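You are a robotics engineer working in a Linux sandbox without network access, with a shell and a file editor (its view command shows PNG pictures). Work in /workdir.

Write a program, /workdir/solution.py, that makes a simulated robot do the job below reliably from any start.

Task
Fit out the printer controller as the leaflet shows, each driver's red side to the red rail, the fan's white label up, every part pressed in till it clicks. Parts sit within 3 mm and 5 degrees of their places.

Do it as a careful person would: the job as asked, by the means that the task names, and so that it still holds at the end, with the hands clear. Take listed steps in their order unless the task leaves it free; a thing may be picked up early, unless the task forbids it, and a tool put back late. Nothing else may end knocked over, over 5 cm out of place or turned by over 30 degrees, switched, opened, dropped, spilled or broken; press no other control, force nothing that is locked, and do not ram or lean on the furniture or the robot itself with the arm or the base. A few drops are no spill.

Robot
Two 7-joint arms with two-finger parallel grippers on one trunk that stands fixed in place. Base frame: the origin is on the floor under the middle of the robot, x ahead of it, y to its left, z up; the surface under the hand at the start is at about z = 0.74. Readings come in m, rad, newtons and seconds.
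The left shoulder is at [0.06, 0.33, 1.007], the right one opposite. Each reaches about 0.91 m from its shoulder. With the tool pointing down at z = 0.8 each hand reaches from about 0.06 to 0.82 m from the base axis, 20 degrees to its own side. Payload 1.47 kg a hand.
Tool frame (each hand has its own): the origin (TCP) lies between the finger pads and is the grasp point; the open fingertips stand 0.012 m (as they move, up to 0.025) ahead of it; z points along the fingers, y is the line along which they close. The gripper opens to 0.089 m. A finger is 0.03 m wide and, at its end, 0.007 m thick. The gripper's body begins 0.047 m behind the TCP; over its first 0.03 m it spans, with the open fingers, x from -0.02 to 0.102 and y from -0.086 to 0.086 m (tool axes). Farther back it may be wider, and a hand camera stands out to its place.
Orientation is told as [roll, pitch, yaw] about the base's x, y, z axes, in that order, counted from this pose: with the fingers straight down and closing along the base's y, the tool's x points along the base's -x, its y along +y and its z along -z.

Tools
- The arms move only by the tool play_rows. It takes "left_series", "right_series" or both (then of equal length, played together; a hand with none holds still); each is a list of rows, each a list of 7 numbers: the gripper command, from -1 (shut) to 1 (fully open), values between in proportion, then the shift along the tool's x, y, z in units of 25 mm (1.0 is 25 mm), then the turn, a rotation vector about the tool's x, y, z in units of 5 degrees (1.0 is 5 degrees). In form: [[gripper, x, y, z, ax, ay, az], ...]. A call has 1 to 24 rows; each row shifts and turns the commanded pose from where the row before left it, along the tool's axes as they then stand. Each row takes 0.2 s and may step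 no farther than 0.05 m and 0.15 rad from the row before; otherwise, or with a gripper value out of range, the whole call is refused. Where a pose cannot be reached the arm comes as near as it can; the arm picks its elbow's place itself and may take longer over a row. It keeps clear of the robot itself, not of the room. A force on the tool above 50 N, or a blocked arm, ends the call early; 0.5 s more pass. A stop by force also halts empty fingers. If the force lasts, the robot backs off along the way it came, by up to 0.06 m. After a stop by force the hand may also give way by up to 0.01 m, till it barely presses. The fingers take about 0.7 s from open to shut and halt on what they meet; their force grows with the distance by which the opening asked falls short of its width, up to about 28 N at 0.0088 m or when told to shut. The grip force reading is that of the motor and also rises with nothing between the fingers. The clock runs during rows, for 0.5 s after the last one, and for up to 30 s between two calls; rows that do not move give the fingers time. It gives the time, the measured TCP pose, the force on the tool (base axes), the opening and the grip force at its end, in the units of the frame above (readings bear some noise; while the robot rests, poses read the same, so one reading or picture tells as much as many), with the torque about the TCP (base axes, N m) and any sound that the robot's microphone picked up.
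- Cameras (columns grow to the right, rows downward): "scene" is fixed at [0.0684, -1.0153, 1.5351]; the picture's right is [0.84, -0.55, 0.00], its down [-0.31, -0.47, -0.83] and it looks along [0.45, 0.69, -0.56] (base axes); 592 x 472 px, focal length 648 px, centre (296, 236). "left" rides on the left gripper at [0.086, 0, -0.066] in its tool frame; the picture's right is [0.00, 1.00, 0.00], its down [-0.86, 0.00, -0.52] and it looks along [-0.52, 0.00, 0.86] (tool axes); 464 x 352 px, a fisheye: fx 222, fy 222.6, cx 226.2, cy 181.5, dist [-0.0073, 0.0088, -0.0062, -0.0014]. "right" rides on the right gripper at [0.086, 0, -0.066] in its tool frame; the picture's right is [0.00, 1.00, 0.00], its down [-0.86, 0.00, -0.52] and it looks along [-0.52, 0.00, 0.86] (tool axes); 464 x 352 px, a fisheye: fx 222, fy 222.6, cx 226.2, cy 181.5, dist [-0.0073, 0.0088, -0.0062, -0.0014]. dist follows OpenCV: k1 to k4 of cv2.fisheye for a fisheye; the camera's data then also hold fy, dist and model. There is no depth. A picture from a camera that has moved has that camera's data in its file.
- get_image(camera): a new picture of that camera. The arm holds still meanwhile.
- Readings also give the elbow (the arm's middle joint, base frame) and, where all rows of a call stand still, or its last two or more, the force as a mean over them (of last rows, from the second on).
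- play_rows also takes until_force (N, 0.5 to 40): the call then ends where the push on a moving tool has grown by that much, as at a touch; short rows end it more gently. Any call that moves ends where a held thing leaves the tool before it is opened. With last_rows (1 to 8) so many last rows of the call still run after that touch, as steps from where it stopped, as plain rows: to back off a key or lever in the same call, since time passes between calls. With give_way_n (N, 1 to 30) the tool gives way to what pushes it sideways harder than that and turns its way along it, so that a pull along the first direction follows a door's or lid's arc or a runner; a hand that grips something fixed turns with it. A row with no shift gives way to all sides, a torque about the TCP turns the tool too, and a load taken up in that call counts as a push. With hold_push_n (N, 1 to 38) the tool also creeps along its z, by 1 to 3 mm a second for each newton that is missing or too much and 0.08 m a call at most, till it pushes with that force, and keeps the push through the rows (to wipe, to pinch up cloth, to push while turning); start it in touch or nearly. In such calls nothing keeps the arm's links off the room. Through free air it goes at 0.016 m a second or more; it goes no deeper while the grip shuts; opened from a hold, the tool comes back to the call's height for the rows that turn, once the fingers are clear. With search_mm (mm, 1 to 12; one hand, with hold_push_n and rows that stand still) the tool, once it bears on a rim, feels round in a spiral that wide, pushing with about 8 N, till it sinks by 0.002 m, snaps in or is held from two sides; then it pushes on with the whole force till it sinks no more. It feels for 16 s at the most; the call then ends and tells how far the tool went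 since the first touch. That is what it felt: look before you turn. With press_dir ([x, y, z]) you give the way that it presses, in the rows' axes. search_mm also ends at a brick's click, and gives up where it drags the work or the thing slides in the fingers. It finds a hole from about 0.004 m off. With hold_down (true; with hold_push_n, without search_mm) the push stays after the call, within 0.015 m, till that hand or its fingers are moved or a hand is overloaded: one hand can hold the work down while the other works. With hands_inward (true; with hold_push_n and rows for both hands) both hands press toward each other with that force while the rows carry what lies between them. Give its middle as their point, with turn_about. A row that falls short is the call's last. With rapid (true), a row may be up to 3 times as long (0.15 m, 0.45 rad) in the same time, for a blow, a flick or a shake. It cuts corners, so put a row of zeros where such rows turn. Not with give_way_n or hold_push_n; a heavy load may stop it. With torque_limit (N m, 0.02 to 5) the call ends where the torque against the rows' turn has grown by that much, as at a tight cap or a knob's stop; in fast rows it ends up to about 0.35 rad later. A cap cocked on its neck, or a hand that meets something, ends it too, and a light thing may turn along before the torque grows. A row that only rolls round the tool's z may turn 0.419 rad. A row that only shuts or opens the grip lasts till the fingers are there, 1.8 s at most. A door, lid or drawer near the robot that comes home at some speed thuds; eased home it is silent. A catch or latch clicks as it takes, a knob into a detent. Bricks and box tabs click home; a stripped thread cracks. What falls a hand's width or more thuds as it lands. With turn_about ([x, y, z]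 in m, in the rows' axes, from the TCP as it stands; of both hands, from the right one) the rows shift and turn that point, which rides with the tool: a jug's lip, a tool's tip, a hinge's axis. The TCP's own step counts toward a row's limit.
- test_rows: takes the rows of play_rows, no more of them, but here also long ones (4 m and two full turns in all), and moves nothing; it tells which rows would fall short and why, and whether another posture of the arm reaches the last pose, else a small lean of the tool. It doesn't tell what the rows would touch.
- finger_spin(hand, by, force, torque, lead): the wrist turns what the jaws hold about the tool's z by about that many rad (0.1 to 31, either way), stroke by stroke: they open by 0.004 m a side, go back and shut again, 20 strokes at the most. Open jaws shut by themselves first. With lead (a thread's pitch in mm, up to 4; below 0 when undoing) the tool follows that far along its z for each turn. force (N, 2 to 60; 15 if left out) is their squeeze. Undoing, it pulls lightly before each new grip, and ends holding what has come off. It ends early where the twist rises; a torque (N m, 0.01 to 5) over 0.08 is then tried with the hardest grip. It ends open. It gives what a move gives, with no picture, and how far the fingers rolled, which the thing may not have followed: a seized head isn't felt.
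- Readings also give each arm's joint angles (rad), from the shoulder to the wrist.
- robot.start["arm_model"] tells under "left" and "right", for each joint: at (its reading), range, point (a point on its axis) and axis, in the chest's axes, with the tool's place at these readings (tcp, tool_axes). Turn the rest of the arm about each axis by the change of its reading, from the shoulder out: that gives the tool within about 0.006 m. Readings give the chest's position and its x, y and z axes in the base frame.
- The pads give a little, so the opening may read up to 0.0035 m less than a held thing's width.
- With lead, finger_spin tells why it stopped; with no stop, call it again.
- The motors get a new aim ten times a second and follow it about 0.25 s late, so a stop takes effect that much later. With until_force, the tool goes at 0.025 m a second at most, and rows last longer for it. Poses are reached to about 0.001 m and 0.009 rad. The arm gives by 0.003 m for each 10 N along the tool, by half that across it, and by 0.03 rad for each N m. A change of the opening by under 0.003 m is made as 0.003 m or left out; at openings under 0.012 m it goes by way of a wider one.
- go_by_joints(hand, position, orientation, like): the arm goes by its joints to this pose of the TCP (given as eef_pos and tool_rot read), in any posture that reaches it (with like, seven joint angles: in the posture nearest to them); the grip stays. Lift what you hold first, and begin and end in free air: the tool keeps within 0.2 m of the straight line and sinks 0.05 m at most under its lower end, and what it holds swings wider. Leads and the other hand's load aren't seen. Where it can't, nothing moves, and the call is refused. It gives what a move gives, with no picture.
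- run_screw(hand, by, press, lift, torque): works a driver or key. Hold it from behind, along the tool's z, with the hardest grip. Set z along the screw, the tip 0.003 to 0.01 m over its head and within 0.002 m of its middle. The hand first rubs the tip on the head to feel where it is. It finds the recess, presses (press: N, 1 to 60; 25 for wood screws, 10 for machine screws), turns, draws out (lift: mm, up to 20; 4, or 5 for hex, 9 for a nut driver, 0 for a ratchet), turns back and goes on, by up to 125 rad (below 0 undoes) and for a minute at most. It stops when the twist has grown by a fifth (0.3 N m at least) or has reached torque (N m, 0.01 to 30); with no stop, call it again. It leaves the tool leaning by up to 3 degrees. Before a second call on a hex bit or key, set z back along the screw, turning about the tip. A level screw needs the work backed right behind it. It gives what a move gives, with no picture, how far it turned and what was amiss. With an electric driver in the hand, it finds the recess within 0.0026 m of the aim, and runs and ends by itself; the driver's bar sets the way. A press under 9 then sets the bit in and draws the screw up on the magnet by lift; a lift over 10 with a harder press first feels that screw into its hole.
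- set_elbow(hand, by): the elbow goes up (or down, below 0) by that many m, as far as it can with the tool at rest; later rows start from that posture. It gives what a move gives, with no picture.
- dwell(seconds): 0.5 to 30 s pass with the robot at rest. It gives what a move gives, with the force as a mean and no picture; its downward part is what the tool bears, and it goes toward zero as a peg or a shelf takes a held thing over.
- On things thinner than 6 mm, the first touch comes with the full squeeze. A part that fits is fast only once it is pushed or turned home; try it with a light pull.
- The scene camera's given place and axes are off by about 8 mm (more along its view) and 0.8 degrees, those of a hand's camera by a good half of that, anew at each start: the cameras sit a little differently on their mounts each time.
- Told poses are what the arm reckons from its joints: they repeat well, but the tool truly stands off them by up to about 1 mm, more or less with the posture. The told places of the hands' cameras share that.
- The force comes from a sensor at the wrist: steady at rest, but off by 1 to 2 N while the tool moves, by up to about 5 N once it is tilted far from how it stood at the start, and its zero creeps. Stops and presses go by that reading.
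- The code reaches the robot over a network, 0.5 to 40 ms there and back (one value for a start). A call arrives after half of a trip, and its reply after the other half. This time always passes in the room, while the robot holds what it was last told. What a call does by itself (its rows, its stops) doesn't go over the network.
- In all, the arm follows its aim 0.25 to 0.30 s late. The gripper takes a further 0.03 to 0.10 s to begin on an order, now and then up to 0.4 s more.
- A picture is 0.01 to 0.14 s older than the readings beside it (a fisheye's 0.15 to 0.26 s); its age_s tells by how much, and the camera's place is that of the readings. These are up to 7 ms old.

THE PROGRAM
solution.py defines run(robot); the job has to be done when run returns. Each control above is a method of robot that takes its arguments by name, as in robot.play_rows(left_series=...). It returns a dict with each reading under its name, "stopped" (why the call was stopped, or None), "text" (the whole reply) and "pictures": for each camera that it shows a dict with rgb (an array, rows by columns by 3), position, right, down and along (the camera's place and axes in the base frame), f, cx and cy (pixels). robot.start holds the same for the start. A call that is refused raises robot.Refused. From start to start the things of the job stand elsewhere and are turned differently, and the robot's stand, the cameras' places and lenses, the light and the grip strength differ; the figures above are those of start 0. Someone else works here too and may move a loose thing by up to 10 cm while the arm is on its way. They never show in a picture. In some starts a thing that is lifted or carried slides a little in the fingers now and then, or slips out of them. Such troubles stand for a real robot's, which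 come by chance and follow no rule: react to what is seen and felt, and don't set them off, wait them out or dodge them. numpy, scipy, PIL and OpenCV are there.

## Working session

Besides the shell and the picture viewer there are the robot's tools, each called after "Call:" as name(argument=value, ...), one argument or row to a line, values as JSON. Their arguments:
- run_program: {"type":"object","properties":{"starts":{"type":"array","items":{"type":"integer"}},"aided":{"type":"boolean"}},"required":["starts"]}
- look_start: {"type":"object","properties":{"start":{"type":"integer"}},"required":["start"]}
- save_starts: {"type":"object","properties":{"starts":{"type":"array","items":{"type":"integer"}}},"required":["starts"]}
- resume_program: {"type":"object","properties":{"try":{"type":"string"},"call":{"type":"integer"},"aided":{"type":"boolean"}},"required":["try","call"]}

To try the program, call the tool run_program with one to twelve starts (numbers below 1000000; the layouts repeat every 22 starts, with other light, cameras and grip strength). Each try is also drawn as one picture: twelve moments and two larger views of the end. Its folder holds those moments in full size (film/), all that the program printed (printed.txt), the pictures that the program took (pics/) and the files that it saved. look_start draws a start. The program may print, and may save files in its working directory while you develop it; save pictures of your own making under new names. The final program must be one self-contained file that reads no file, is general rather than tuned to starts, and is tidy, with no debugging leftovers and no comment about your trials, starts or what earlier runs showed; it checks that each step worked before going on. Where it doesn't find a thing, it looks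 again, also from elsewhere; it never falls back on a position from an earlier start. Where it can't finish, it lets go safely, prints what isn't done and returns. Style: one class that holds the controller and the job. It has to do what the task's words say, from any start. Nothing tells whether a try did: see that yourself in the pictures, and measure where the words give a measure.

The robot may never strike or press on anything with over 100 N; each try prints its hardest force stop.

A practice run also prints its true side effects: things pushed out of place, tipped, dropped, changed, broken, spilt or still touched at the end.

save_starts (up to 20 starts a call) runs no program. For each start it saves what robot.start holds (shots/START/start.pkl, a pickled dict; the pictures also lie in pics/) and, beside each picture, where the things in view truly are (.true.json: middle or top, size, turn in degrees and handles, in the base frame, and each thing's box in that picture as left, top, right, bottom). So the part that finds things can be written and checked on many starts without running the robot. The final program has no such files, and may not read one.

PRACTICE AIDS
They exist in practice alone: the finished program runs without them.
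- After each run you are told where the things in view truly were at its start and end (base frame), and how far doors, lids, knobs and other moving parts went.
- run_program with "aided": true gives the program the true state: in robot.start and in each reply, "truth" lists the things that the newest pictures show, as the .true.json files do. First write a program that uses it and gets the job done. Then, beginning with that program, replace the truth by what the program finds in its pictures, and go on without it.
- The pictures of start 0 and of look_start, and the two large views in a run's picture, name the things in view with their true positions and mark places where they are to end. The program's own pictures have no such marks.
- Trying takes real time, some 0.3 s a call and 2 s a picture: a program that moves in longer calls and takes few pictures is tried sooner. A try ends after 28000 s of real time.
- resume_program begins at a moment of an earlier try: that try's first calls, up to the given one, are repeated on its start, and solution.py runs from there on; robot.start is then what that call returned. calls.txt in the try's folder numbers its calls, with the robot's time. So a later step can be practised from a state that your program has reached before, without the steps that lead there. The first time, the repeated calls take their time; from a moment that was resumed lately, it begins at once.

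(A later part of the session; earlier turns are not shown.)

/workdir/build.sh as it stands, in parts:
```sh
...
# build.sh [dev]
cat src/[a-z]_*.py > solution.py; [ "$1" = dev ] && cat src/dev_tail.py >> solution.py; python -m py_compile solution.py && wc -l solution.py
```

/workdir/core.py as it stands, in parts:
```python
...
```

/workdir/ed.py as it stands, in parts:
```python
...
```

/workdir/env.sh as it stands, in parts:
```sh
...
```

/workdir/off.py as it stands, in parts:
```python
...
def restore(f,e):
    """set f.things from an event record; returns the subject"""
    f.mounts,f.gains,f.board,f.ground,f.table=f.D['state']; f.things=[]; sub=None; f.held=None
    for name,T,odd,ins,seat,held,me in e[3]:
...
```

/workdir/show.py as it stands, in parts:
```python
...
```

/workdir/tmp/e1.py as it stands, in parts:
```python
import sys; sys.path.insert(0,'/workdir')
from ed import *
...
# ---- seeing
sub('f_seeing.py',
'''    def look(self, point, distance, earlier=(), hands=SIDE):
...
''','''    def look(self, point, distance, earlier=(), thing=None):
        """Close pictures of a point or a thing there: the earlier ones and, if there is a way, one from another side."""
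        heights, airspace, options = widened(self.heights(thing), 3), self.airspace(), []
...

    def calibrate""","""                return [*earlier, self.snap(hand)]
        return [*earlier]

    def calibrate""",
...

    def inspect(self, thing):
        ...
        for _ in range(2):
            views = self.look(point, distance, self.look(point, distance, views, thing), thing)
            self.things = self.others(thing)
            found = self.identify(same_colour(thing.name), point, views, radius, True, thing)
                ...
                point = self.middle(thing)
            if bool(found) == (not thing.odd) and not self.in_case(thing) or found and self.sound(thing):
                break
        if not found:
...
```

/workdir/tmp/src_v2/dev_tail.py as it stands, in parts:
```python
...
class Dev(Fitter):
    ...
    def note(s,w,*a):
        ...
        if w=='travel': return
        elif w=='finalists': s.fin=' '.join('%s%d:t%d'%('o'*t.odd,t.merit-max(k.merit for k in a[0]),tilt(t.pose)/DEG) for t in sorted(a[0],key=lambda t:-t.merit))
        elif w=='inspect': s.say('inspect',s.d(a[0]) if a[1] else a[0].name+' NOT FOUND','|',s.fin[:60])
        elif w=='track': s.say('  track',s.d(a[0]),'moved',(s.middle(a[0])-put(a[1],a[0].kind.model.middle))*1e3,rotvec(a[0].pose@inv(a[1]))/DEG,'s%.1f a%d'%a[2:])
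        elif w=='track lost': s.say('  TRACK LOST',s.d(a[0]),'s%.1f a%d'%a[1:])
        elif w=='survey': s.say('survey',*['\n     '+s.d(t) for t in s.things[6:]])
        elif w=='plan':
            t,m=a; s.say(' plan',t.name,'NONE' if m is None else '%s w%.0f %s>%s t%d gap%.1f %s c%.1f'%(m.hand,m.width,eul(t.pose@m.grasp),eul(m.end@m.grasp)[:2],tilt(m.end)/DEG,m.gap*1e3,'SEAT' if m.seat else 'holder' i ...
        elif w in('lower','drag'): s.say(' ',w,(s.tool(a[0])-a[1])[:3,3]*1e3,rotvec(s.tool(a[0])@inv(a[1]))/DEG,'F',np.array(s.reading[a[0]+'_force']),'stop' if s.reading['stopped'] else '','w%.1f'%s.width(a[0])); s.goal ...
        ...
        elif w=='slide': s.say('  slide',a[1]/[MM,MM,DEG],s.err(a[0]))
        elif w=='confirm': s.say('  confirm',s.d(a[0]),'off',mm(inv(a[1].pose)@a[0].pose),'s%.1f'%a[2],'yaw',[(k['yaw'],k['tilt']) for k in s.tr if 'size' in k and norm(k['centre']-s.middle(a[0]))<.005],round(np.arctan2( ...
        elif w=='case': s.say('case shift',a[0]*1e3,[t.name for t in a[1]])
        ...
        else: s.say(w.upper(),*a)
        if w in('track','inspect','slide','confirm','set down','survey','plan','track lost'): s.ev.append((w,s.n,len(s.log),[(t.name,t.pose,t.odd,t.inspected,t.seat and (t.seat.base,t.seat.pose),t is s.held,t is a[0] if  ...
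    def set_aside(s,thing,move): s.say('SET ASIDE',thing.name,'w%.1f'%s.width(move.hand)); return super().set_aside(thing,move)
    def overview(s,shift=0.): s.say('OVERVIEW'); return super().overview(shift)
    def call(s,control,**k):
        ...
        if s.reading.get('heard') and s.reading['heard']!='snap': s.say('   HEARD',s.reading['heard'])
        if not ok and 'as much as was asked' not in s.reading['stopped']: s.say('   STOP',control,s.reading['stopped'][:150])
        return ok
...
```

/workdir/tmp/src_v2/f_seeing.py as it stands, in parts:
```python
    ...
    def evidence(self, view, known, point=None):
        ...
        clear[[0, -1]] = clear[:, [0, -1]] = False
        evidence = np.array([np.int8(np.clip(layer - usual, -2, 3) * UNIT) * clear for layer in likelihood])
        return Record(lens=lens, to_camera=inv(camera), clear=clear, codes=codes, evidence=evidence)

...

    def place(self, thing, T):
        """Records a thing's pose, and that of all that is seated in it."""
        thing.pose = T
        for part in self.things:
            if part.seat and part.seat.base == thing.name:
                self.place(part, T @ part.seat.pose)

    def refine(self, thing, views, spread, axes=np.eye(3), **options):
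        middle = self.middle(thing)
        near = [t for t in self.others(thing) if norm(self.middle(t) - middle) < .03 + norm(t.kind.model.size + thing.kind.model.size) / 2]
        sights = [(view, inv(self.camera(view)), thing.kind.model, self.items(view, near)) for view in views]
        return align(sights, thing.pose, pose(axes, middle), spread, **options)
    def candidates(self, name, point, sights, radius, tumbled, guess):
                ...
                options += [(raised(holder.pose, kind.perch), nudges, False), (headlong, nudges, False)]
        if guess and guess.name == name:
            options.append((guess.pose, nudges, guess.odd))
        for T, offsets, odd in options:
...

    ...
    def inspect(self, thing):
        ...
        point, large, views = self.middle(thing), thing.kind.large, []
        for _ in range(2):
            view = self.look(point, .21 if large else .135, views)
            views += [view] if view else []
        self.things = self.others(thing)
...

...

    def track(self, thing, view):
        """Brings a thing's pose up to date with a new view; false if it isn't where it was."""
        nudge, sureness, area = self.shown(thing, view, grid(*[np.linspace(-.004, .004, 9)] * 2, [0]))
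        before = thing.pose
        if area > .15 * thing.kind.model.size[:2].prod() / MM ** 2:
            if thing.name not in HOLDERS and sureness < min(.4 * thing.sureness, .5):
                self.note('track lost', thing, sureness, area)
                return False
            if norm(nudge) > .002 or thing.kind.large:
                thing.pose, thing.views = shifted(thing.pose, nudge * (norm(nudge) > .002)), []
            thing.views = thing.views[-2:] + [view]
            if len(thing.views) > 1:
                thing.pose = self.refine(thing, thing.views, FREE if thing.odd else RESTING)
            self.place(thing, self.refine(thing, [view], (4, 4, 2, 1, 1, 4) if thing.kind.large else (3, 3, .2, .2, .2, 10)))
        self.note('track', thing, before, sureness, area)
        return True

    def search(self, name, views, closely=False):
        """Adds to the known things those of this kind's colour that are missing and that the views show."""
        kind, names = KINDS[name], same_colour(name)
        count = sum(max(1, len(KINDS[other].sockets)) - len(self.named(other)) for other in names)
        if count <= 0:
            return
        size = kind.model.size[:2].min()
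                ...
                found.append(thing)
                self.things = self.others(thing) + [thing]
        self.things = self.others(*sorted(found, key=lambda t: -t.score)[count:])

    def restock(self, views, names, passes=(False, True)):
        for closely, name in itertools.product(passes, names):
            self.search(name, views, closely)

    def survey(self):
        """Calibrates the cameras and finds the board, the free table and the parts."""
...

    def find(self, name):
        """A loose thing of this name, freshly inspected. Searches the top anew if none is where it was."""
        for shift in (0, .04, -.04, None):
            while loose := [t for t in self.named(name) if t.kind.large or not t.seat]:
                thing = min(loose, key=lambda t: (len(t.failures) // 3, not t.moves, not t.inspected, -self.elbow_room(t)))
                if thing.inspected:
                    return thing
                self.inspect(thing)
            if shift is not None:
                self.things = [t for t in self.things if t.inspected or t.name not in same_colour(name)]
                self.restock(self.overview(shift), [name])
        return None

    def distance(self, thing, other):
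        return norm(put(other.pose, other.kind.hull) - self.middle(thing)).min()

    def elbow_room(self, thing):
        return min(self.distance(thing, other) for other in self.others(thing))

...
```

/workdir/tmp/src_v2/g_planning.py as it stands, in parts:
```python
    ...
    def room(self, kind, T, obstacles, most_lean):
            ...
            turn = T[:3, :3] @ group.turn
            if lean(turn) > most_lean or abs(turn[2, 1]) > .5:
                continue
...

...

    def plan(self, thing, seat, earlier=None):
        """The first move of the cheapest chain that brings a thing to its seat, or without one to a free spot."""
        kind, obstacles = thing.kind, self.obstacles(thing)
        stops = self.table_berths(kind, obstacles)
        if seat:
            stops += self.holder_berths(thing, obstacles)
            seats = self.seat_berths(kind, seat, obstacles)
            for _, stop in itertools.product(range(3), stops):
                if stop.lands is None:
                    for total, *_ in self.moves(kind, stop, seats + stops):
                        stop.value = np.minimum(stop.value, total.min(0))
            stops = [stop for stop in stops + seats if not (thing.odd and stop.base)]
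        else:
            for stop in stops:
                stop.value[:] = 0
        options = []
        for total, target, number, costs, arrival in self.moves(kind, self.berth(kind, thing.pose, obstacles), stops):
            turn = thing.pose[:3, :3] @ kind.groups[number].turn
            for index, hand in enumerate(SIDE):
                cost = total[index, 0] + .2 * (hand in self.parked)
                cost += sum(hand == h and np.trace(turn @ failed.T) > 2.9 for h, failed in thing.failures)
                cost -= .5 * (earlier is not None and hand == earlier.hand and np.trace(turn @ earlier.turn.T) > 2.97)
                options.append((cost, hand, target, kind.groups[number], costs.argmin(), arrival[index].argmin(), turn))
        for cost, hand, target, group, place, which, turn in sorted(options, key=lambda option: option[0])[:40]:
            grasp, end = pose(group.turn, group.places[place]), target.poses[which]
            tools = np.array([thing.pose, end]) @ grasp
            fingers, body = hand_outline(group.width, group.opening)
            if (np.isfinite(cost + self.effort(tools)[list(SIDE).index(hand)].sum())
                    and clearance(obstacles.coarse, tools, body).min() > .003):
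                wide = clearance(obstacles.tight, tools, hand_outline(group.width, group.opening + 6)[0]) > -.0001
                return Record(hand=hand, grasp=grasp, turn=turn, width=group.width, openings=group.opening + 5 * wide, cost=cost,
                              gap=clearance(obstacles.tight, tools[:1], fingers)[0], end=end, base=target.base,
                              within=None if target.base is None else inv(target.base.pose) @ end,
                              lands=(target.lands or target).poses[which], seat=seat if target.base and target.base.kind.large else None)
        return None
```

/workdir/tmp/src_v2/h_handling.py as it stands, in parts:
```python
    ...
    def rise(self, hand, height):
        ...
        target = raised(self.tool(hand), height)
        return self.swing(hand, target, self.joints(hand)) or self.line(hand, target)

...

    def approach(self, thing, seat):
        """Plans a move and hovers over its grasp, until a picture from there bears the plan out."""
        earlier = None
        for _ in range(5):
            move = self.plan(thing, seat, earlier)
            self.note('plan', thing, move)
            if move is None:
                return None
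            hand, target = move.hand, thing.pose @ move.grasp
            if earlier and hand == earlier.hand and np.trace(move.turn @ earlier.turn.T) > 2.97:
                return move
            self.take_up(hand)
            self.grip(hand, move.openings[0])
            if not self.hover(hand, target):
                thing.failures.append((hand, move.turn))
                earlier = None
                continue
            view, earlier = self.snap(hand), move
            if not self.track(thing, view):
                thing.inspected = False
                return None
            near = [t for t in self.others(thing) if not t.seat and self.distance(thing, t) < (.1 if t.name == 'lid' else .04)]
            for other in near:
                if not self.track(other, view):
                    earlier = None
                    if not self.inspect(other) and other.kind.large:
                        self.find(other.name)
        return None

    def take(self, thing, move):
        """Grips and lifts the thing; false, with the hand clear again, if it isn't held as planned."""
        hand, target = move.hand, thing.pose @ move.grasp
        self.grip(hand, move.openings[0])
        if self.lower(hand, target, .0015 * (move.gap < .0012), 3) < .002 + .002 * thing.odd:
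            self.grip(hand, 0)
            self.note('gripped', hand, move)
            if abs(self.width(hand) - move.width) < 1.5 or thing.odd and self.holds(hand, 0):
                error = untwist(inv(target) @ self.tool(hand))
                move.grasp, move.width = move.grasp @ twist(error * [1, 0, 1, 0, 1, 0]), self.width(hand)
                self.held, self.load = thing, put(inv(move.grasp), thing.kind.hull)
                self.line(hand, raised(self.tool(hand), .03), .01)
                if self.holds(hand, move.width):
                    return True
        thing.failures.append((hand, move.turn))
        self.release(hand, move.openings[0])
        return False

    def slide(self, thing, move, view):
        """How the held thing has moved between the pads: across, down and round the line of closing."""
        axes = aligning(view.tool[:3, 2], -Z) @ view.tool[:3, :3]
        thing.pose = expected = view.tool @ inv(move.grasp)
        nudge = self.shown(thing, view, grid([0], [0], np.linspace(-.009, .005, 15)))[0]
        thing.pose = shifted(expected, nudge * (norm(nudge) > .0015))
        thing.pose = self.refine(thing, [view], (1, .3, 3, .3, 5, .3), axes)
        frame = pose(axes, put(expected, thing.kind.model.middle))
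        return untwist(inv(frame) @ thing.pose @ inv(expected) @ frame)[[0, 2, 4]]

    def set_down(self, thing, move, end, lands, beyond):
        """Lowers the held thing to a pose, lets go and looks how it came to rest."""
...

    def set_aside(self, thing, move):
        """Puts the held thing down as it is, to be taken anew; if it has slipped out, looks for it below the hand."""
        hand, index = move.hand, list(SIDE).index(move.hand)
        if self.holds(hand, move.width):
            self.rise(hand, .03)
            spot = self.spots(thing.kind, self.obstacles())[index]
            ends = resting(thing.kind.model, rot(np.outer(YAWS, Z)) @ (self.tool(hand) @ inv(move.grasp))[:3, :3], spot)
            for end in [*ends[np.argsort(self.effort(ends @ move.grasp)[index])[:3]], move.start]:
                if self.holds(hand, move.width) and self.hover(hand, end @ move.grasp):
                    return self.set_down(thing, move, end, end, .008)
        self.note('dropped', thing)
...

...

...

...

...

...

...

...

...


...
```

```bash
cd /workdir; . ./env.sh; python - <<'EOF'
s=open('tmp/e1.py').read()
s=s.replace("            if bool(found) == (not thing.odd) and not self.in_case(thing) or found and self.sound(thing):\n","            if not (self.in_case(thing) or found and found.odd):\n")
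open('tmp/e1.py','w').write(s)
EOF
python tmp/e1.py && cat > tmp/e2.py <<'EOF'
import sys; sys.path.insert(0,'/workdir')
from ed import *
method('f_seeing.py','track','''
    def track(self, thing, view):
        """Brings a thing's pose up to date with a new view; false if it isn't where it was."""
        nudge, sureness, area = self.shown(thing, view, grid(*[np.linspace(-.004, .004, 9)] * 2, [0]))
        before, large = thing.pose, thing.kind.large
        if area < .15 * thing.kind.model.size[:2].prod() / MM ** 2:
            return True
        if norm(nudge) > .002:
            thing.pose = self.best_fit(thing, view, [before, shifted(before, nudge)], (4, 4, .2, .2, .2, 10))
        if large or norm(self.middle(thing) - put(before, thing.kind.model.middle)) > .002:
            thing.views = []
        thing.views = thing.views[-2:] + [view]
        if len(thing.views) > 1:
            thing.pose = self.refine(thing, thing.views, FREE if thing.odd else RESTING)
        thing.pose = self.refine(thing, [view], (4, 4, 2, 1, 1, 4) if large else (3, 3, .2, .2, .2, 10))
        present = sureness > np.clip(.4 * thing.sureness, .3, .5) or self.clarity(thing, view) > .12
        self.note('track' if present else 'track lost', thing, before, sureness, area, view)
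        self.place(thing, thing.pose if present else before)
        return present

    def missing(self, names):
        return sum(max(1, len(KINDS[name].sockets)) - len(self.named(name)) for name in names)
''')
sub('f_seeing.py',
"        count = sum(max(1, len(KINDS[other].sockets)) - len(self.named(other)) for other in names)\n","        count = self.missing(names)\n",
"""                self.things = self.others(thing) + [thing]
        self.things = self.others(*sorted""","""                self.things = self.others(thing) + [thing]
                self.place(thing, thing.pose)
        self.things = self.others(*sorted""",
"""
    def restock(self, views, names, passes=(False, True)):
        for closely, name in itertools.product(passes, names):
            self.search(name, views, closely)
""","")
method('f_seeing.py','survey','''
    def survey(self, shift=0.):
        """Finds the board, the free table and the things that are missing. The first survey calibrates the cameras."""
        views = self.overview(shift)
        for hand in SIDE if self.board is None else ():
            self.calibrate(hand, [view for view in views if view.hand == hand])
        sights = [self.evidence(view, []) for view in views]
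        self.map_board(self.find_board(sights))
        self.search('case', views)
        self.search('lid', views)
        self.map_ground(sights)
        for name in PARTS:
            self.search(name, views)
        for case in self.named('case') if self.missing(PARTS) and shift else ():
            for x in (-.05, 0, .05):
                views += self.look(put(case.pose, x * X), .13)
        for name in ['case'] + PARTS:
            self.search(name, views, True)
        self.map_ground(sights)
        self.unsettled = False
        self.note('survey')
''')
method('f_seeing.py','find','''
    def find(self, name):
        """A loose thing of this name, freshly inspected. Surveys the top anew, from ever other places, if any is missing."""
        shifts = [0, .04, -.04]
        while True:
            loose = [t for t in self.named(name) if t.kind.large or not t.seat]
            if shifts and (self.unsettled or self.missing([name]) > 0):
                doubtful = [t for t in self.things if t.name in same_colour(name) and not t.seat]
                self.things = self.others(*doubtful * (self.missing([name]) > self.missing(same_colour(name))))
                self.survey(shifts.pop(0))
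            elif not loose:
                return None
            else:
                thing = min(loose, key=lambda t: (len(t.failures) // 4, not t.moves, not self.in_case(t), not t.inspected, -self.elbow_room(t)))
                if thing.inspected:
                    return thing
                self.inspect(thing)
''')
# ---- planning
sub('g_planning.py',"abs(turn[2, 1]) > .5","abs(turn[2, 1]) > .35")
method('g_planning.py','plan','''
    def plan(self, thing, seat, earlier=None):
        """The first move of the cheapest chain that brings a thing to its seat, or without one to a free spot.
        A thing that offers no proper grasp is pinched as it lies, only to be put down again."""
        kind, obstacles = thing.kind, self.obstacles(thing)
        stops = on_table = self.table_berths(kind, obstacles)
        if seat:
            stops = on_table + self.holder_berths(thing, obstacles)
            seats = self.seat_berths(kind, seat, obstacles)
            for _, stop in itertools.product(range(3), stops):
                if stop.lands is None:
                    for total, *_ in self.moves(kind, stop, seats + stops):
                        stop.value = np.minimum(stop.value, total.min(0))
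            stops = [stop for stop in stops + seats if not (thing.odd and stop.base)]
        else:
            for stop in stops:
                stop.value[:] = 0
        move = self.choose(thing, kind, self.berth(kind, thing.pose, obstacles), stops, obstacles, earlier)
        if (move is None or len(thing.failures) % 4 > 1 and thing.odd) and any(np.isfinite(stop.value).any() for stop in on_table):
            rough = Record(groups=pinch_groups(kind, thing.pose))
            source = self.berth(rough, thing.pose, obstacles, value=np.zeros(1))
            move = self.choose(thing, rough, source, [source], obstacles, earlier) or move
        if move:
            move.seat = seat if move.base and move.base.kind.large else None
        return move

    def choose(self, thing, kind, source, targets, obstacles, earlier):
        """The cheapest move from the source to one of the targets, shunning grasps that have failed."""
        options = []
        for total, target, number, costs, arrival in self.moves(kind, source, targets):
            turn = thing.pose[:3, :3] @ kind.groups[number].turn
            for index, hand in enumerate(SIDE):
                cost = total[index, 0] + .2 * (hand in self.parked)
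                cost += sum(1.5 * (hand == h and np.trace(turn @ failed.T) > 2.9) for h, failed in thing.failures)
                cost -= .5 * (earlier is not None and hand == earlier.hand and np.trace(turn @ earlier.turn.T) > 2.97)
                options.append((cost, hand, target, kind.groups[number], costs.argmin(), arrival[index].argmin(), turn))
        for cost, hand, target, group, place, which, turn in sorted(options, key=lambda option: option[0])[:40]:
            grasp, end = pose(group.turn, group.places[place]), target.poses[which]
            tools = np.array([thing.pose, end]) @ grasp
            fingers, body = hand_outline(group.width, group.opening)
            if (np.isfinite(cost + self.effort(tools)[list(SIDE).index(hand)].sum())
                    and clearance(obstacles.coarse, tools, body).min() > .003):
                wide = clearance(obstacles.tight, tools, hand_outline(group.width, group.opening + 6)[0]) > -.0001
                return Record(hand=hand, grasp=grasp, turn=turn, width=group.width, openings=group.opening + 5 * wide, cost=cost,
                              gap=clearance(obstacles.tight, tools[:1], fingers)[0], rough=target is source,
                              start=thing.pose, end=end, lands=(target.lands or target).poses[which], base=target.base,
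                              within=None if target.base is None else inv(target.base.pose) @ end)
        return None
''')
# ---- handling
sub('h_handling.py',"self.swing(hand, target, self.joints(hand)) or","self.swing(hand, target, self.joints(hand), 0) or")
method('h_handling.py','approach','''
    def approach(self, thing, seat):
        """Plans a move and hovers over its grasp, until a picture from there bears the plan out."""
        earlier, checked = None, []
        for _ in range(6):
            move = self.plan(thing, seat, earlier)
            self.note('plan', thing, move)
            if move is None:
                return None
            hand, target = move.hand, thing.pose @ move.grasp
            if earlier and hand == earlier.hand and np.trace(move.turn @ earlier.turn.T) > 2.97:
                return move
            self.take_up(hand)
            self.grip(hand, move.openings[0])
            if not self.hover(hand, target):
                thing.failures.append((hand, move.turn))
                earlier = None
                continue
            view, earlier = self.snap(hand), move
            for other in self.others(thing, *checked):
                near = not other.seat and self.distance(thing, other) < (.1 if other.name == 'lid' else .04)
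                if (near or other.name == 'case' and self.in_case(thing)) and not self.track(other, view) and other.name not in HOLDERS:
                    earlier, checked = None, checked + [other]
                    self.inspect(other)
            if not self.track(thing, view):
                thing.failures.append((hand, move.turn))
                thing.inspected = False
            if self.unsettled or not thing.inspected:
                return None
        return None
''')
method('h_handling.py','take','''
    def take(self, thing, move):
        """Grips and lifts the thing; false, with the hand clear again, if it isn't held as planned."""
        hand, target, loosely = move.hand, thing.pose @ move.grasp, thing.odd or move.rough
        self.grip(hand, move.openings[0])
        if self.lower(hand, target, .0015 * (move.gap < .0012), 3) < (.004 if loosely else .002):
            self.grip(hand, 0)
            self.note('gripped', hand, move)
            if abs(self.width(hand) - move.width) < 1.5 or (loosely or self.in_case(thing)) and self.holds(hand, 0):
                gripped = self.tool(hand)
                move.rough |= abs(self.width(hand) - move.width) > 1.5
                move.grasp, move.width = move.grasp @ twist(untwist(inv(target) @ gripped) * [1, 0, 1, 0, 1, 0]), self.width(hand)
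                self.held, self.load = thing, put(inv(move.grasp), thing.kind.hull)
                if self.in_case(thing) and not self.comes_free(hand):
                    self.line(hand, gripped, .003, until_force=8)
                elif self.line(hand, raised(gripped, .03), .01) and self.holds(hand, 0 if loosely else move.width):
                    move.width = self.width(hand)
                    return True
        thing.failures.append((hand, move.turn))
        self.release(hand, move.openings[0])
        return False

    def comes_free(self, hand):
        """Lifts a little; false if the case or anything else that is heavy hangs on."""
        weight = -self.reading[hand + '_force'][2]
        self.line(hand, raised(self.tool(hand), .008), .002, 3, until_force=10)
        self.note('weight', weight, -self.reading[hand + '_force'][2])
        return -self.reading[hand + '_force'][2] < 3
''')
method('h_handling.py','slide','''
    def slide(self, thing, move, view):
        """How the held thing has moved between the pads: across, down and round the line of closing."""
        expected = view.tool @ inv(move.grasp)
        frame = pose(aligning(view.tool[:3, 2], -Z) @ view.tool[:3, :3], put(expected, thing.kind.model.middle))
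        trials = np.array([(0, 0), (3, 0), (6, 0), (-3, 0), (1, 12), (1, -12)]) * [MM, DEG]
        starts = [frame @ pose(rot(angle * Y), down * Z) @ inv(frame) @ expected for down, angle in trials]
        thing.pose = self.best_fit(thing, view, starts, (1, .3, 3, .3, 5, .3), frame[:3, :3])
        return untwist(inv(frame) @ thing.pose @ inv(expected) @ frame)[[0, 2, 4]]
''')
method('h_handling.py','set_aside','''
    def set_aside(self, thing, move):
        """Puts the held thing down as it is, to be taken anew; if it has slipped out, looks for it below the hand."""
        hand, index = move.hand, list(SIDE).index(move.hand)
        if self.holds(hand, 0):
            self.rise(hand, .03)
            spot = self.spots(thing.kind, self.obstacles())[index]
            ends = resting(thing.kind.model, rot(np.outer(YAWS, Z)) @ (self.tool(hand) @ inv(move.grasp))[:3, :3], spot)
            for end in [*ends[np.argsort(self.effort(ends @ move.grasp)[index])[:3]], move.start]:
                if self.holds(hand, 0) and self.hover(hand, end @ move.grasp):
                    return self.set_down(thing, move, end, end, .008)
        if self.holds(hand, 0):
            self.line(hand, raised(self.tool(hand), TABLE - self.tool(hand)[2, 3]), .005, until_force=3)
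        self.note('dropped', thing)
        self.release(hand, move.openings[0])
        self.things, below, unsettled = self.others(thing), self.tool(hand)[:3, 3] * [1, 1, 0] + TABLE * Z, self.unsettled
        self.search(thing.name, self.look(below, .2, self.look(below, .26)) or [self.snap(hand)], True)
        self.unsettled = unsettled
''')
method('h_handling.py','deliver','''
    def deliver(self, thing, move):
        """Carries the held thing to where the move ends; false if it is still held, or lost."""
        hand, base = move.hand, move.base
        if not self.hover(hand, move.end @ move.grasp) or not self.holds(hand, move.width):
            return False
        if base is None:
            self.set_down(thing, move, move.end, move.lands, .003)
            return True
        view = self.snap(hand)
        slide = self.slide(thing, move, view)
        self.note('slide', thing, slide)
        if not self.track(base, view):
            base.inspected, self.unsettled = False, base.name in HOLDERS
            return False
        if abs(slide / [.0015, .0045, 6 * DEG]).max() > 1:
            return False
        if abs(slide / [.0015, .0015, 2.5 * DEG]).max() > 1:
            move.grasp = inv(thing.pose) @ view.tool
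        end = base.pose @ move.within
        if not move.seat:
            self.set_down(thing, move, end, end @ inv(move.end) @ move.lands, 0)
            return True
        self.clicked = False
        if self.lower(hand, end @ move.grasp, .002, 5) > .0105 or not self.press(hand):
            return False
        self.release(hand, move.openings[1])
        self.confirm(thing, move)
        return True
''')
method('h_handling.py','confirm','''
    def confirm(self, thing, move):
        """Records a thing that has clicked as seated, if one of three pictures shows it in its place."""
        thing.pose, thing.views, thing.odd = move.base.pose @ move.within, [], False
        views = [self.snap(move.hand)]
        self.track(move.base, views[0])
        wanted = self.thing(thing.name, move.base.pose @ move.within)
        for _ in range(3):
            thing.pose = wanted.pose
            thing.pose = self.refine(thing, views[-1:], (3, 3, 1.5, 4, 4, 4))
            sureness, clarity = self.shown(thing, views[-1], np.zeros((1, 3)))[1], self.clarity(thing, views[-1])
            self.note('confirm', thing, wanted, sureness, clarity)
            if (sureness > .3 or clarity > .1) and self.alike(thing, wanted, 6 * DEG, .003):
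                thing.pose, thing.seat = wanted.pose, Record(base=move.seat.base, pose=move.within)
                return
            views = self.look(self.middle(wanted), .21 if thing.kind.large else .135, views, thing)
        thing.pose, thing.inspected = wanted.pose, False
''')
method('h_handling.py','transfer','''
    def transfer(self, thing, seat):
        """Makes one move with a thing, toward its seat or else out of the way; false if no move was found."""
        move = self.approach(thing, seat)
        if move is None:
            return self.unsettled or not thing.inspected
        if not self.take(thing, move):
            thing.inspected = False
        elif move.rough or not self.deliver(thing, move):
            self.set_aside(thing, move)
        return True
''')
sub('h_handling.py',
"""        via = shifted(end, -shift * [1, 1, 0]) if end[2, 3] > TABLE + .016 else shifted(case.pose, shift * [1, 1, 0])
        path = np.vstack([between(a, b, np.linspace(0, 1, 6)) for a, b in ((case.pose, via), (via, end))])
""","""        if end[2, 3] > TABLE + .016 and np.isnan(self.support(case.pose[None])[0]):
            way = [raised(shifted(end, -shift * [1, 1, 0]), .007), raised(end, .007), end]
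        else:
            way = [shifted(case.pose, shift * [1, 1, 0]), end]
        path = np.vstack([between(a, b, np.linspace(0, 1, 6)) for a, b in zip([case.pose] + way, way)])
""",
"""                    for T in (via, end):
                        if self.holds(hand, 0):
                            self.line(hand, T @ grasp, .004, until_force=25)
                            self.note('drag', hand, T @ grasp)
                    self.place(case, self.tool(hand) @ inv(grasp))
""","""                    for T in way:
                        moved = self.holds(hand, 0) and self.line(hand, T @ grasp, .004, until_force=10)
                        self.note('drag', hand, T @ grasp)
                        if not moved:
                            break
                    if self.holds(hand, 0) and self.reading[hand + '_force'][2] < -2.5:
                        self.line(hand, raised(self.tool(hand), -.007), .002, until_force=4)
                    self.place(case, self.tool(hand) @ inv(grasp))
                    self.unsettled = True
""",
"""            cost = np.where(tops[:, 0] == tops[:, 1], norm(shifts), np.inf) + 3 * np.maximum(.43 - ends[:, 0, 3], 0)
""","""            cost = np.where(tops[:, 0] == tops[:, 1], norm(shifts), np.inf) + 3 * np.maximum(.43 - ends[:, 0, 3], 0)
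            cost += np.where((tops[:, 0] > TABLE) & (self.support(case.pose[None]) == TABLE), np.inf, 0)
""",
"""        for _ in range(20):
            thing = (self.find(base) if name == 'fan' else self.settle_case(jobs)) and self.find(name)
            if not thing:
                return False
            if not self.transfer(thing, seat):
                self.make_room(thing)
""","""        for _ in range(24):
            thing = (self.find(base) if name == 'fan' else self.settle_case(jobs)) and self.find(name)
            if not thing:
                return False
            if self.named(base) and not self.transfer(thing, seat):
                self.make_room(thing, seat)
""")
method('h_handling.py','make_room','''
    def make_room(self, thing, seat):
        """For a thing that no move was found for: moves a loose part away from it, or else from its holders and seat."""
        if self.plan(thing, None):
            places = [self.thing(thing.name, self.named(seat.base)[0].pose @ seat.pose)] + self.named(thing.kind.holder)
        else:
            places = [thing]
        thing.failures += [(None, np.eye(3))] * 4
        thing.inspected = False
        loose = [(min(self.distance(place, t) for place in places) - 2 * (self.middle(t)[2] - TABLE - BOARD[2]), t)
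                 for t in self.others(thing) if t.name in PARTS and not t.seat]
        for distance, other in sorted(loose, key=lambda pair: pair[0] + .005 * len(pair[1].failures))[:3]:
            if distance < .05 and self.inspect(other) and self.transfer(other, None):
                return
''')
method('h_handling.py','run','''
    def run(self):
        jobs = [(name, socket) for name in PARTS for socket in KINDS[name].sockets]
        try:
            while jobs and self.fit(*jobs[0], jobs):
                self.note('fitted', *jobs[0])
                jobs.pop(0)
        finally:
            for hand in SIDE:
                self.park(hand)
            print('Not fitted: ' + ', '.join(name for name, _ in jobs) if jobs else 'All parts are fitted.')
''')
sub('dev_tail.py',
"'s%.1f a%d'%a[2:])","'s%.1f a%d'%a[2:4],'c%.2f'%s.clarity(a[0],a[4]))",
"'s%.1f a%d'%a[1:])","'s%.1f a%d'%a[2:4],'c%.2f'%s.clarity(a[0],a[4]))",
"'s%.1f'%a[2],'yaw'","'s%.1f c%.2f'%a[2:],'yaw'",
"'%s%d:t%d'%('o'*t.odd,t.merit-max(k.merit for k in a[0]),tilt(t.pose)/DEG)","'%s%d:t%d:c%d'%('o'*t.odd,t.merit-max(k.merit for k in a[0]),tilt(t.pose)/DEG,100*t.clarity)",
"s.d(a[0]) if a[1] else a[0].name+' NOT FOUND'","s.d(a[1]) if a[1] else a[0].name+' NOT FOUND at %s'%(s.middle(a[0])*1e3).round()",
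"'SEAT' if m.seat else","'ROUGH' if m.rough else 'SEAT' if m.seat else",
"not ok and 'as much","ok is False and 'as much",
"        if w in('track','inspect'","        if w=='inspect' and a[1]: s.update(*a)\n        if w in('track','inspect'",
)
EOF
python tmp/e2.py && ./build.sh dev && (time ./two.sh mock.py 0 7:.12) 2>&1 | tail; python rep.py m
```

```text
1735 solution.py

real	3m24.627s
user	6m35.363s
sys	0m1.318s
mock_start0 L0 fitted 13 grips:27 over:2 case:1 | calls 908 pics 124 cpu 194 clock 0.0 MB 517 real 194 | 
mock_start7 L7 fitted 13 grips:28 drop:1 aside:1 over:1 tfail:1 stop:1 | calls 858 pics 118 cpu 203 clock 0.0 MB 344 real 203 | 
```

```bash
cd /workdir; . ./env.sh; python - <<'EOF'
from ed import *
sub('h_handling.py',"cost += np.where((tops[:, 0] > TABLE) & (self.support(case.pose[None]) == TABLE), np.inf, 0)","cost += .3 * (tops[:, 0] > self.support(case.pose[None]))")
s=open('off.py').read()
s=s.replace("f.things=[]; sub=None; f.held=None","f.things=[]; sub=None; f.held=None; b=e[4] if len(e)>4 else f.board; f.board=None; f.map_board(b); f.things=[]")
open('off.py','w').write(s)
sub('dev_tail.py',"for t in s.things]))","for t in s.things],s.board))")
EOF
cat > ti4.py <<'EOF'
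from off import *
# re-run the close identifications of a logged run:  ti4.py RUN_startN[:picindex,...]
for a in sys.argv[1:]:
    a,*only=a.split(':'); only=[int(k) for k in only[0].split(',')] if only else None
    f=Off('runs/%s/log.pkl'%a); fin=[]
    f.note=lambda w,*k: fin.__setitem__(slice(None),k[0]) if w=='finalists' else None
    seen=set()
    for e in f.D['ev']:
        if e[0]!='inspect' or only and e[2] not in only: continue
        t=restore(f,e)
        if t is None: continue
        key=(t.name,*np.round(f.middle(t)/.004))
        if key in seen and not only: continue
        seen.add(key)
        views=[f.view(i) for i in range(e[2]-int(os.environ.get('NV',2)),e[2])]; tr=[k for k in f.L[e[2]-1]['truth']+f.L[e[2]-2]['truth'] if 'size' in k and t.name.split()[-1].replace('module','wifi') in k['name'].replace('lid fan','fan')]
        if not tr: continue
        k=min(tr,key=lambda k:norm(k['centre']-f.middle(t))); f.things=f.others(t); t0=time.time()
        r=f.identify(same_colour(t.name),f.middle(t),views,.02 if t.kind.large else .009,True,None)
        bad=r is None or norm(f.middle(r)-k['centre'])>.002 or abs(tilt(r.pose)/DEG-k['tilt'])>7
        if bad or only or r.clarity<.15: print(a,e[2],t.name,'old',(f.middle(t)-k['centre'])*1e3,'t%d/%d'%(tilt(t.pose)/DEG,k['tilt']),'new',r and ((f.middle(r)-k['centre'])*1e3,r.odd,'t%d s%.1f c%.2f'%(tilt(r.pose)/DEG,r.sureness,r.clarity)),'%.0fs'%(time.time()-t0),flush=True)
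    print(a,len(seen),'checked')
EOF
time ./two.sh ti4.py 016_start142 016_start151 016_start134 016_start147 016_start143 016_start152 2>&1 | cut -c1-190
```

```text
016_start142 12 case old [0.71 1.5  1.2 ] t6/6 new (array([2.42, 1.41, 0.98]), False, 't5 s1.8 c0.15') 2s
016_start142 26 blue driver old [ 1.    1.89 -0.17] t102/103 new (array([0.15, 0.96, 2.52]), True, 't103 s1.8 c0.48') 6s
016_start142 55 blue driver old [-0.07  0.33  1.78] t0/1 new (array([-0.25,  0.37,  2.1 ]), False, 't0 s1.7 c0.33') 7s
016_start142 128 red fuse old [-4.04  0.49  2.54] t104/90 new (array([-1.17, -0.13, -0.01]), False, 't89 s0.5 c0.14') 3s
016_start142 162 red fuse old [-4.69 -0.19  3.98] t126/90 new None 2s
016_start142 165 case old [0.73 0.55 1.53] t0/1 new (array([ 1.18,  1.85, -0.16]), False, 't0 s1.3 c0.15') 2s
016_start142 27 checked
016_start151 10 case old [ 1.31  1.58 -1.49] t0/0 new (array([ 1.34,  1.55, -1.4 ]), False, 't0 s1.9 c0.15') 2s
016_start151 57 yellow driver old [ 34.24  87.3  -12.91] t126/0 new None 2s
016_start151 60 yellow driver old [  9.55 118.09 -14.41] t104/0 new None 5s
016_start151 63 yellow driver old [  7.93 143.68 -12.61] t96/0 new None 0s
016_start151 137 red fuse old [ 1.79  1.07 -0.53] t90/90 new (array([ 1.8 ,  1.11, -0.53]), False, 't90 s1.5 c0.52') 2s
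016_start151 24 checked
016_start134 112 plug old [0.58 0.29 0.24] t3/3 new (array([ 2.09, -0.86,  4.36]), True, 't70 s0.1 c0.23') 3s
016_start134 121 plug old [0.34 0.22 0.49] t3/3 new (array([ 0.29, -2.04,  4.18]), False, 't0 s0.3 c0.47') 3s
016_start134 126 wifi module old [-0.19 -0.43  0.  ] t4/0 new (array([ 1.36, -1.03, -0.63]), True, 't12 s0.8 c0.27') 2s
016_start134 18 checked
016_start147 109 lid old [ 0.    0.19 -2.46] t0/0 new (array([ 0.  ,  0.17, -2.46]), False, 't0 s1.5 c0.15') 4s
016_start147 20 checked
016_start143 13 checked
016_start152 118 plug old [ 2.07  0.36 -0.5 ] t0/0 new (array([ 2.1 ,  0.36, -0.5 ]), False, 't0 s2.5 c0.48') 3s
016_start152 17 checked
real	4m15.767s
user	7m32.312s
sys	0m0.664s
```

```bash
cd /workdir; . ./env.sh; python - <<'EOF'
from ed import *
sub('f_seeing.py',"""        if guess and guess.name == name:
""","""        for case, socket, height in itertools.product(self.named('case'), kind.sockets, (.5, 3, 6)):
            inserted = case.pose @ pose(position=np.array([*socket, height]) * MM)
            if name not in ('lid', 'fan') and norm((inserted[:3, 3] - point)[:2]) < radius:
                options += [(T, np.zeros((1, 3)), False) for T in inserted @ turned([0, np.pi])]
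        if guess and guess.name == name:
""")
EOF
python show.py runs/016_start142 126:fuse 127:fuse 160:fuse 161:fuse
cat > tmp/t.py <<'EOF'
import sys; sys.path.insert(0,'/workdir')
from off import *
f=Off('runs/016_start142/log.pkl'); f.note=lambda *a:None
e=[e for e in f.D['ev'] if e[0]=='inspect' and e[2]==128][0]; t=restore(f,e); f.things=f.others(t)
r=f.identify(['red fuse'],f.middle(t),[f.view(126),f.view(127)],.009,True); f.things.append(r)
c=f.named('case')[0]; L=inv(c.pose)@r.pose; print(put(L,r.kind.model.middle)*1e3,'\n',L[:3,:3])
t0=time.time(); m=f.plan(r,seat_of(f,'red fuse')); print(time.time()-t0, m and (m.rough,m.width,m.openings,m.cost,m.gap,inv(c.pose)@r.pose@m.grasp))
EOF
python tmp/t.py; python ti4.py 016_start134:112,121
```

```text
[11.47 20.2  10.03] 
 [[ 0.01 -0.96  0.27]
 [ 0.   -0.27 -0.96]
 [ 1.    0.01  0.  ]]
2.713686227798462 (True, np.float64(20.0), array([39.5, 39.5]), np.float64(8.005939205357052), np.float64(0.0016098950854981364), array([[ 1.  ,  0.08, -0.01,  0.  ],
       [ 0.08, -1.  , -0.  ,  0.02],
       [-0.01,  0.  , -1.  ,  0.04],
       [ 0.  ,  0.  ,  0.  ,  1.  ]]))
016_start134 112 plug old [0.58 0.29 0.24] t3/3 new (array([ 0.79, -0.09,  1.99]), False, 't3 s0.5 c0.43') 2s
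016_start134 121 plug old [0.34 0.22 0.49] t3/3 new (array([0.3 , 0.17, 0.51]), False, 't3 s0.5 c0.47') 3s
016_start134 2 checked
```

View /workdir/tmp/show.png

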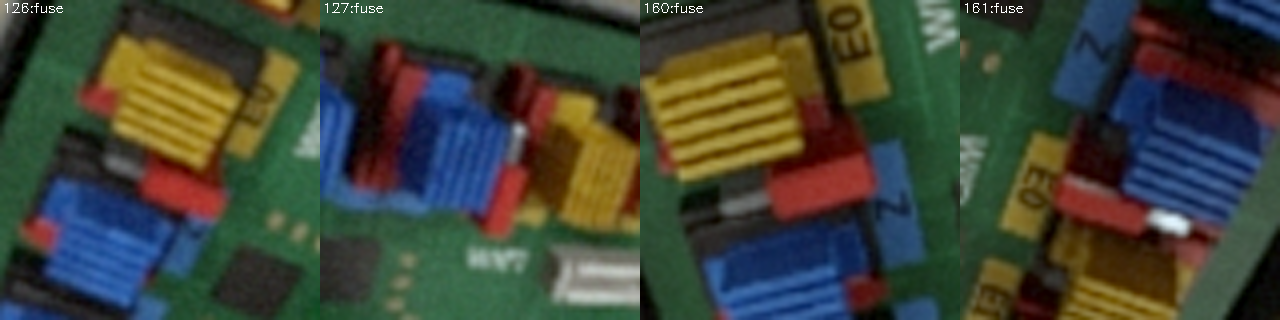

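```bash
cd /workdir; . ./env.sh; cat > tmp/t.py <<'EOF'
import sys; sys.path.insert(0,'/workdir')
from off import *
f=Off('runs/016_start142/log.pkl'); fin=[]
f.note=lambda w,*k: fin.__setitem__(slice(None),k[0]) if w=='finalists' else None
e=[e for e in f.D['ev'] if e[0]=='inspect' and e[2]==162][0]; t=restore(f,e); f.things=f.others(t)
k=[k for k in f.L[161]['truth'] if 'fuse' in k['name'] and 'size' in k]; k=min(k,key=lambda k:norm(k['centre']-f.middle(t)))
for ids in ([160,161],[126,127],[126,127,160,161]):
    V=[f.view(i) for i in ids]; r=f.identify(['red fuse'],f.middle(t),V,.009,True); print(ids,r and f.middle(r))
    for x in sorted(fin,key=lambda x:-x.merit)[:5]: print('  ',x.odd,(f.middle(x)-k['centre'])*1e3,'t%d score %d merit %d s%.2f c%.2f'%(tilt(x.pose)/DEG,x.score,x.merit,x.sureness,x.clarity))
ims=[]
for v in V:
    s=f.evidence(v,f.things,f.middle(t)); p=project(v.lens,put(inv(f.camera(v)),k['centre'])).astype(int); area=np.r_[p-40,p+40]
    ims.append(f.draw(v,f.things+[r] if r else f.things,area,4))
for v in V:
    s=f.evidence(v,f.things,f.middle(t)); p=project(v.lens,put(inv(f.camera(v)),k['centre'])).astype(int); area=np.r_[p-40,p+40]
    ims.append(cv2.resize(np.dstack([np.uint8(crop(s.evidence[MATERIAL[m]],area).astype(int)+100) for m in('silver','silver','red')]),None,fx=4,fy=4,interpolation=0))
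tile(ims,4,'tmp/show.png')
EOF
python tmp/t.py
```

```text
[160, 161] None
   True [3.31 0.54 9.44] t18 score -2 merit -8272 s-0.01 c0.05
   True [ 3.39  1.39 10.47] t89 score -1 merit -8276 s-0.01 c0.03
   True [3.81 2.21 9.  ] t30 score -3 merit -8321 s-0.02 c0.01
[126, 127] [ 0.56 -0.01  0.77]
   False [-1.14 -0.04 -0.01] t89 score 61 merit -4887 s0.47 c0.14
   True [-0.85 -0.02  0.72] t88 score 57 merit -4889 s0.42 c0.14
   True [3.85 0.35 8.47] t43 score 21 merit -5010 s0.12 c0.05
   True [3.07 0.51 8.17] t15 score 22 merit -5015 s0.12 c0.02
   True [ 4.47 -4.93  2.44] t81 score 17 merit -5019 s0.12 c-0.03
[126, 127, 160, 161] None
   True [2.6  0.79 9.8 ] t14 score -7 merit -6686 s-0.04 c0.07
   True [3.27 0.97 8.4 ] t40 score -1 merit -6705 s-0.01 c0.02
   True [3.23 3.01 9.19] t29 score -10 merit -6740 s-0.05 c-0.00
```

View /workdir/tmp/show.png

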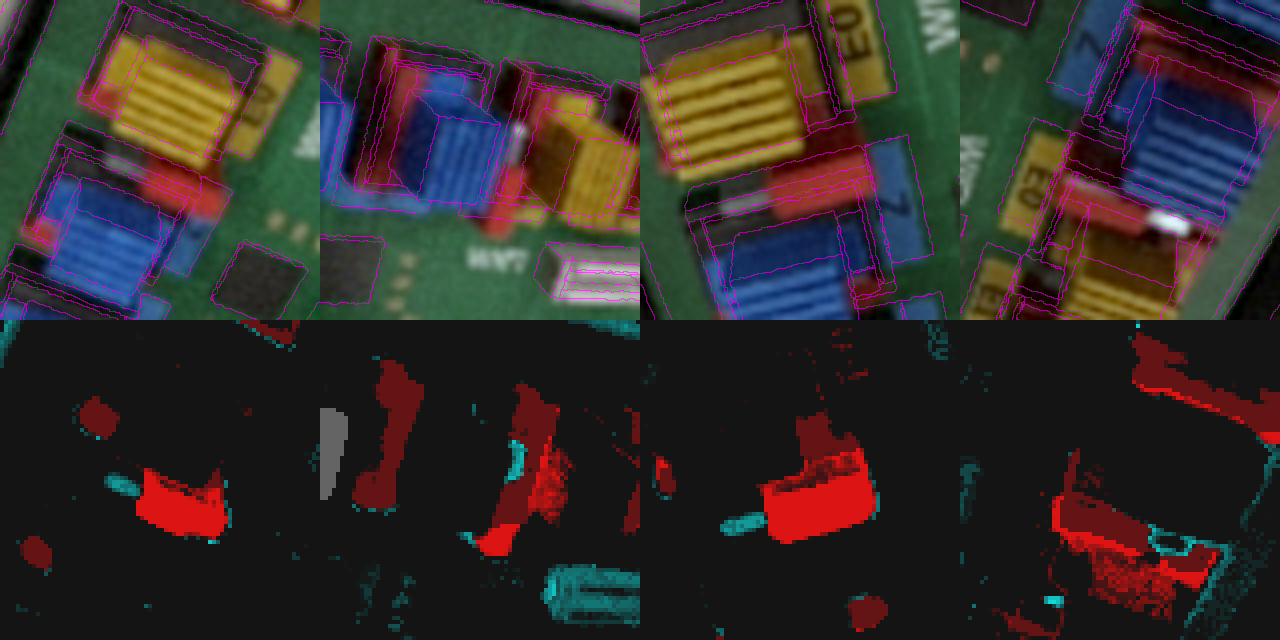

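```bash
cd /workdir; . ./env.sh; cat > tmp/e3.py <<'EOF'
import sys; sys.path.insert(0,'/workdir')
from ed import *
sub('f_seeing.py',
'"""Close pictures of a point or a thing there: the earlier ones and, if there is a way, one from another side."""',
'"""A list with a close picture of a point or a thing there, from another side than the earlier ones, if there is a way."""',
"""                return [*earlier, self.snap(hand)]
        return [*earlier]
""","""                return [self.anchored(self.snap(hand), point, thing)]
        return []

    def anchored(self, view, point, thing):
        \"\"\"A view of a point in the case, with the hand's pose put right so that the case shows where it is known to be.\"\"\"
        for case in self.named('case'):
            if case is not thing and norm(point - self.middle(case)) < .11:
                known = case.pose
                case.inspected &= self.track(case, view)
                view.tool = known @ inv(case.pose) @ view.tool
                self.place(case, known)
        return view
""",
"            views = self.look(point, distance, self.look(point, distance, views, thing), thing)\n",
"            for _ in range(2):\n                views += self.look(point, distance, views, thing)\n",
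"""        evidence = np.array([np.int8(np.clip(layer - usual, -2, 3) * UNIT) * clear for layer in likelihood])
""","""        least = -2 * np.where(faces > 0, np.clip(view.image.max(2) / .3, .4, 1) ** 2, 1)
        evidence = np.array([np.int8(np.clip(layer - usual, least, 3) * UNIT) * clear for layer in likelihood])
""",
"""        self.note('track' if present else 'track lost', thing, before, sureness, area, view)
        self.place(thing, thing.pose if present else before)
""","""        self.note('track' if present else 'track lost', thing, before, sureness, area, view)
        after, thing.pose = thing.pose, before
        self.place(thing, after if present else before)
""")
method('f_seeing.py','place','''
    def place(self, thing, T):
        """Records a thing's pose, and that of all that is seated or lies in it."""
        for part in self.others(thing, self.held):
            if part.seat and part.seat.base == thing.name:
                self.place(part, T @ part.seat.pose)
            elif thing.name == 'case' and not part.seat and part.name in PARTS and self.in_case(part):
                change = T @ inv(thing.pose)
                part.pose, part.views = change @ part.pose, [Record(**{**vars(v), 'tool': change @ v.tool}) for v in part.views]
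        thing.pose = T
''')
sub('h_handling.py',
"""        self.search(thing.name, self.look(below, .2, self.look(below, .26)) or [self.snap(hand)], True)
""","""        views = self.look(below, .26)
        self.search(thing.name, views + self.look(below, .2, views) or [self.snap(hand)], True)
""",
"            views = self.look(self.middle(wanted), .21","            views += self.look(self.middle(wanted), .21")
EOF
python tmp/e3.py; sed -i 's/V=\[f.view(i) for i in ids\]/V=[f.anchored(f.view(i),f.middle(t),t) for i in ids]/' tmp/t.py; python tmp/t.py
```

```text
[160, 161] [ 0.56 -0.01  0.77]
   True [ 0.85  0.59 -0.19] t92 score 69 merit -6719 s0.46 c0.12
   True [ 2.37 -0.55  8.66] t16 score 49 merit -6843 s0.25 c0.01
   True [4.02 1.16 6.29] t23 score 44 merit -6853 s0.24 c0.07
   True [ 4.97 -1.34  7.91] t86 score 44 merit -6870 s0.24 c0.01
   True [ 3.09 -0.52  8.48] t30 score 49 merit -6871 s0.29 c0.01
[126, 127] [ 0.56 -0.01  0.77]
   False [-0.31  0.24 -0.04] t90 score 72 merit -4027 s0.53 c0.23
   True [-0.95  0.02  0.3 ] t88 score 82 merit -4082 s0.62 c0.14
   True [ 0.24 -0.14  6.75] t78 score 52 merit -4175 s0.32 c0.18
   True [0.63 1.92 5.82] t36 score 61 merit -4183 s0.34 c0.13
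   True [3.93 0.26 7.71] t31 score 59 merit -4191 s0.34 c0.08
[126, 127, 160, 161] [ 0.56 -0.01  0.77]
   False [-0.09  0.01 -0.06] t90 score 67 merit -5520 s0.46 c0.24
   True [-1.79 -0.04 -0.08] t90 score 87 merit -5588 s0.65 c0.22
   True [3.48 0.09 7.65] t28 score 62 merit -5736 s0.35 c0.06
   True [0.18 2.77 6.3 ] t40 score 58 merit -5755 s0.32 c0.14
   True [3.68 0.82 6.39] t27 score 41 merit -5757 s0.21 c0.05
```

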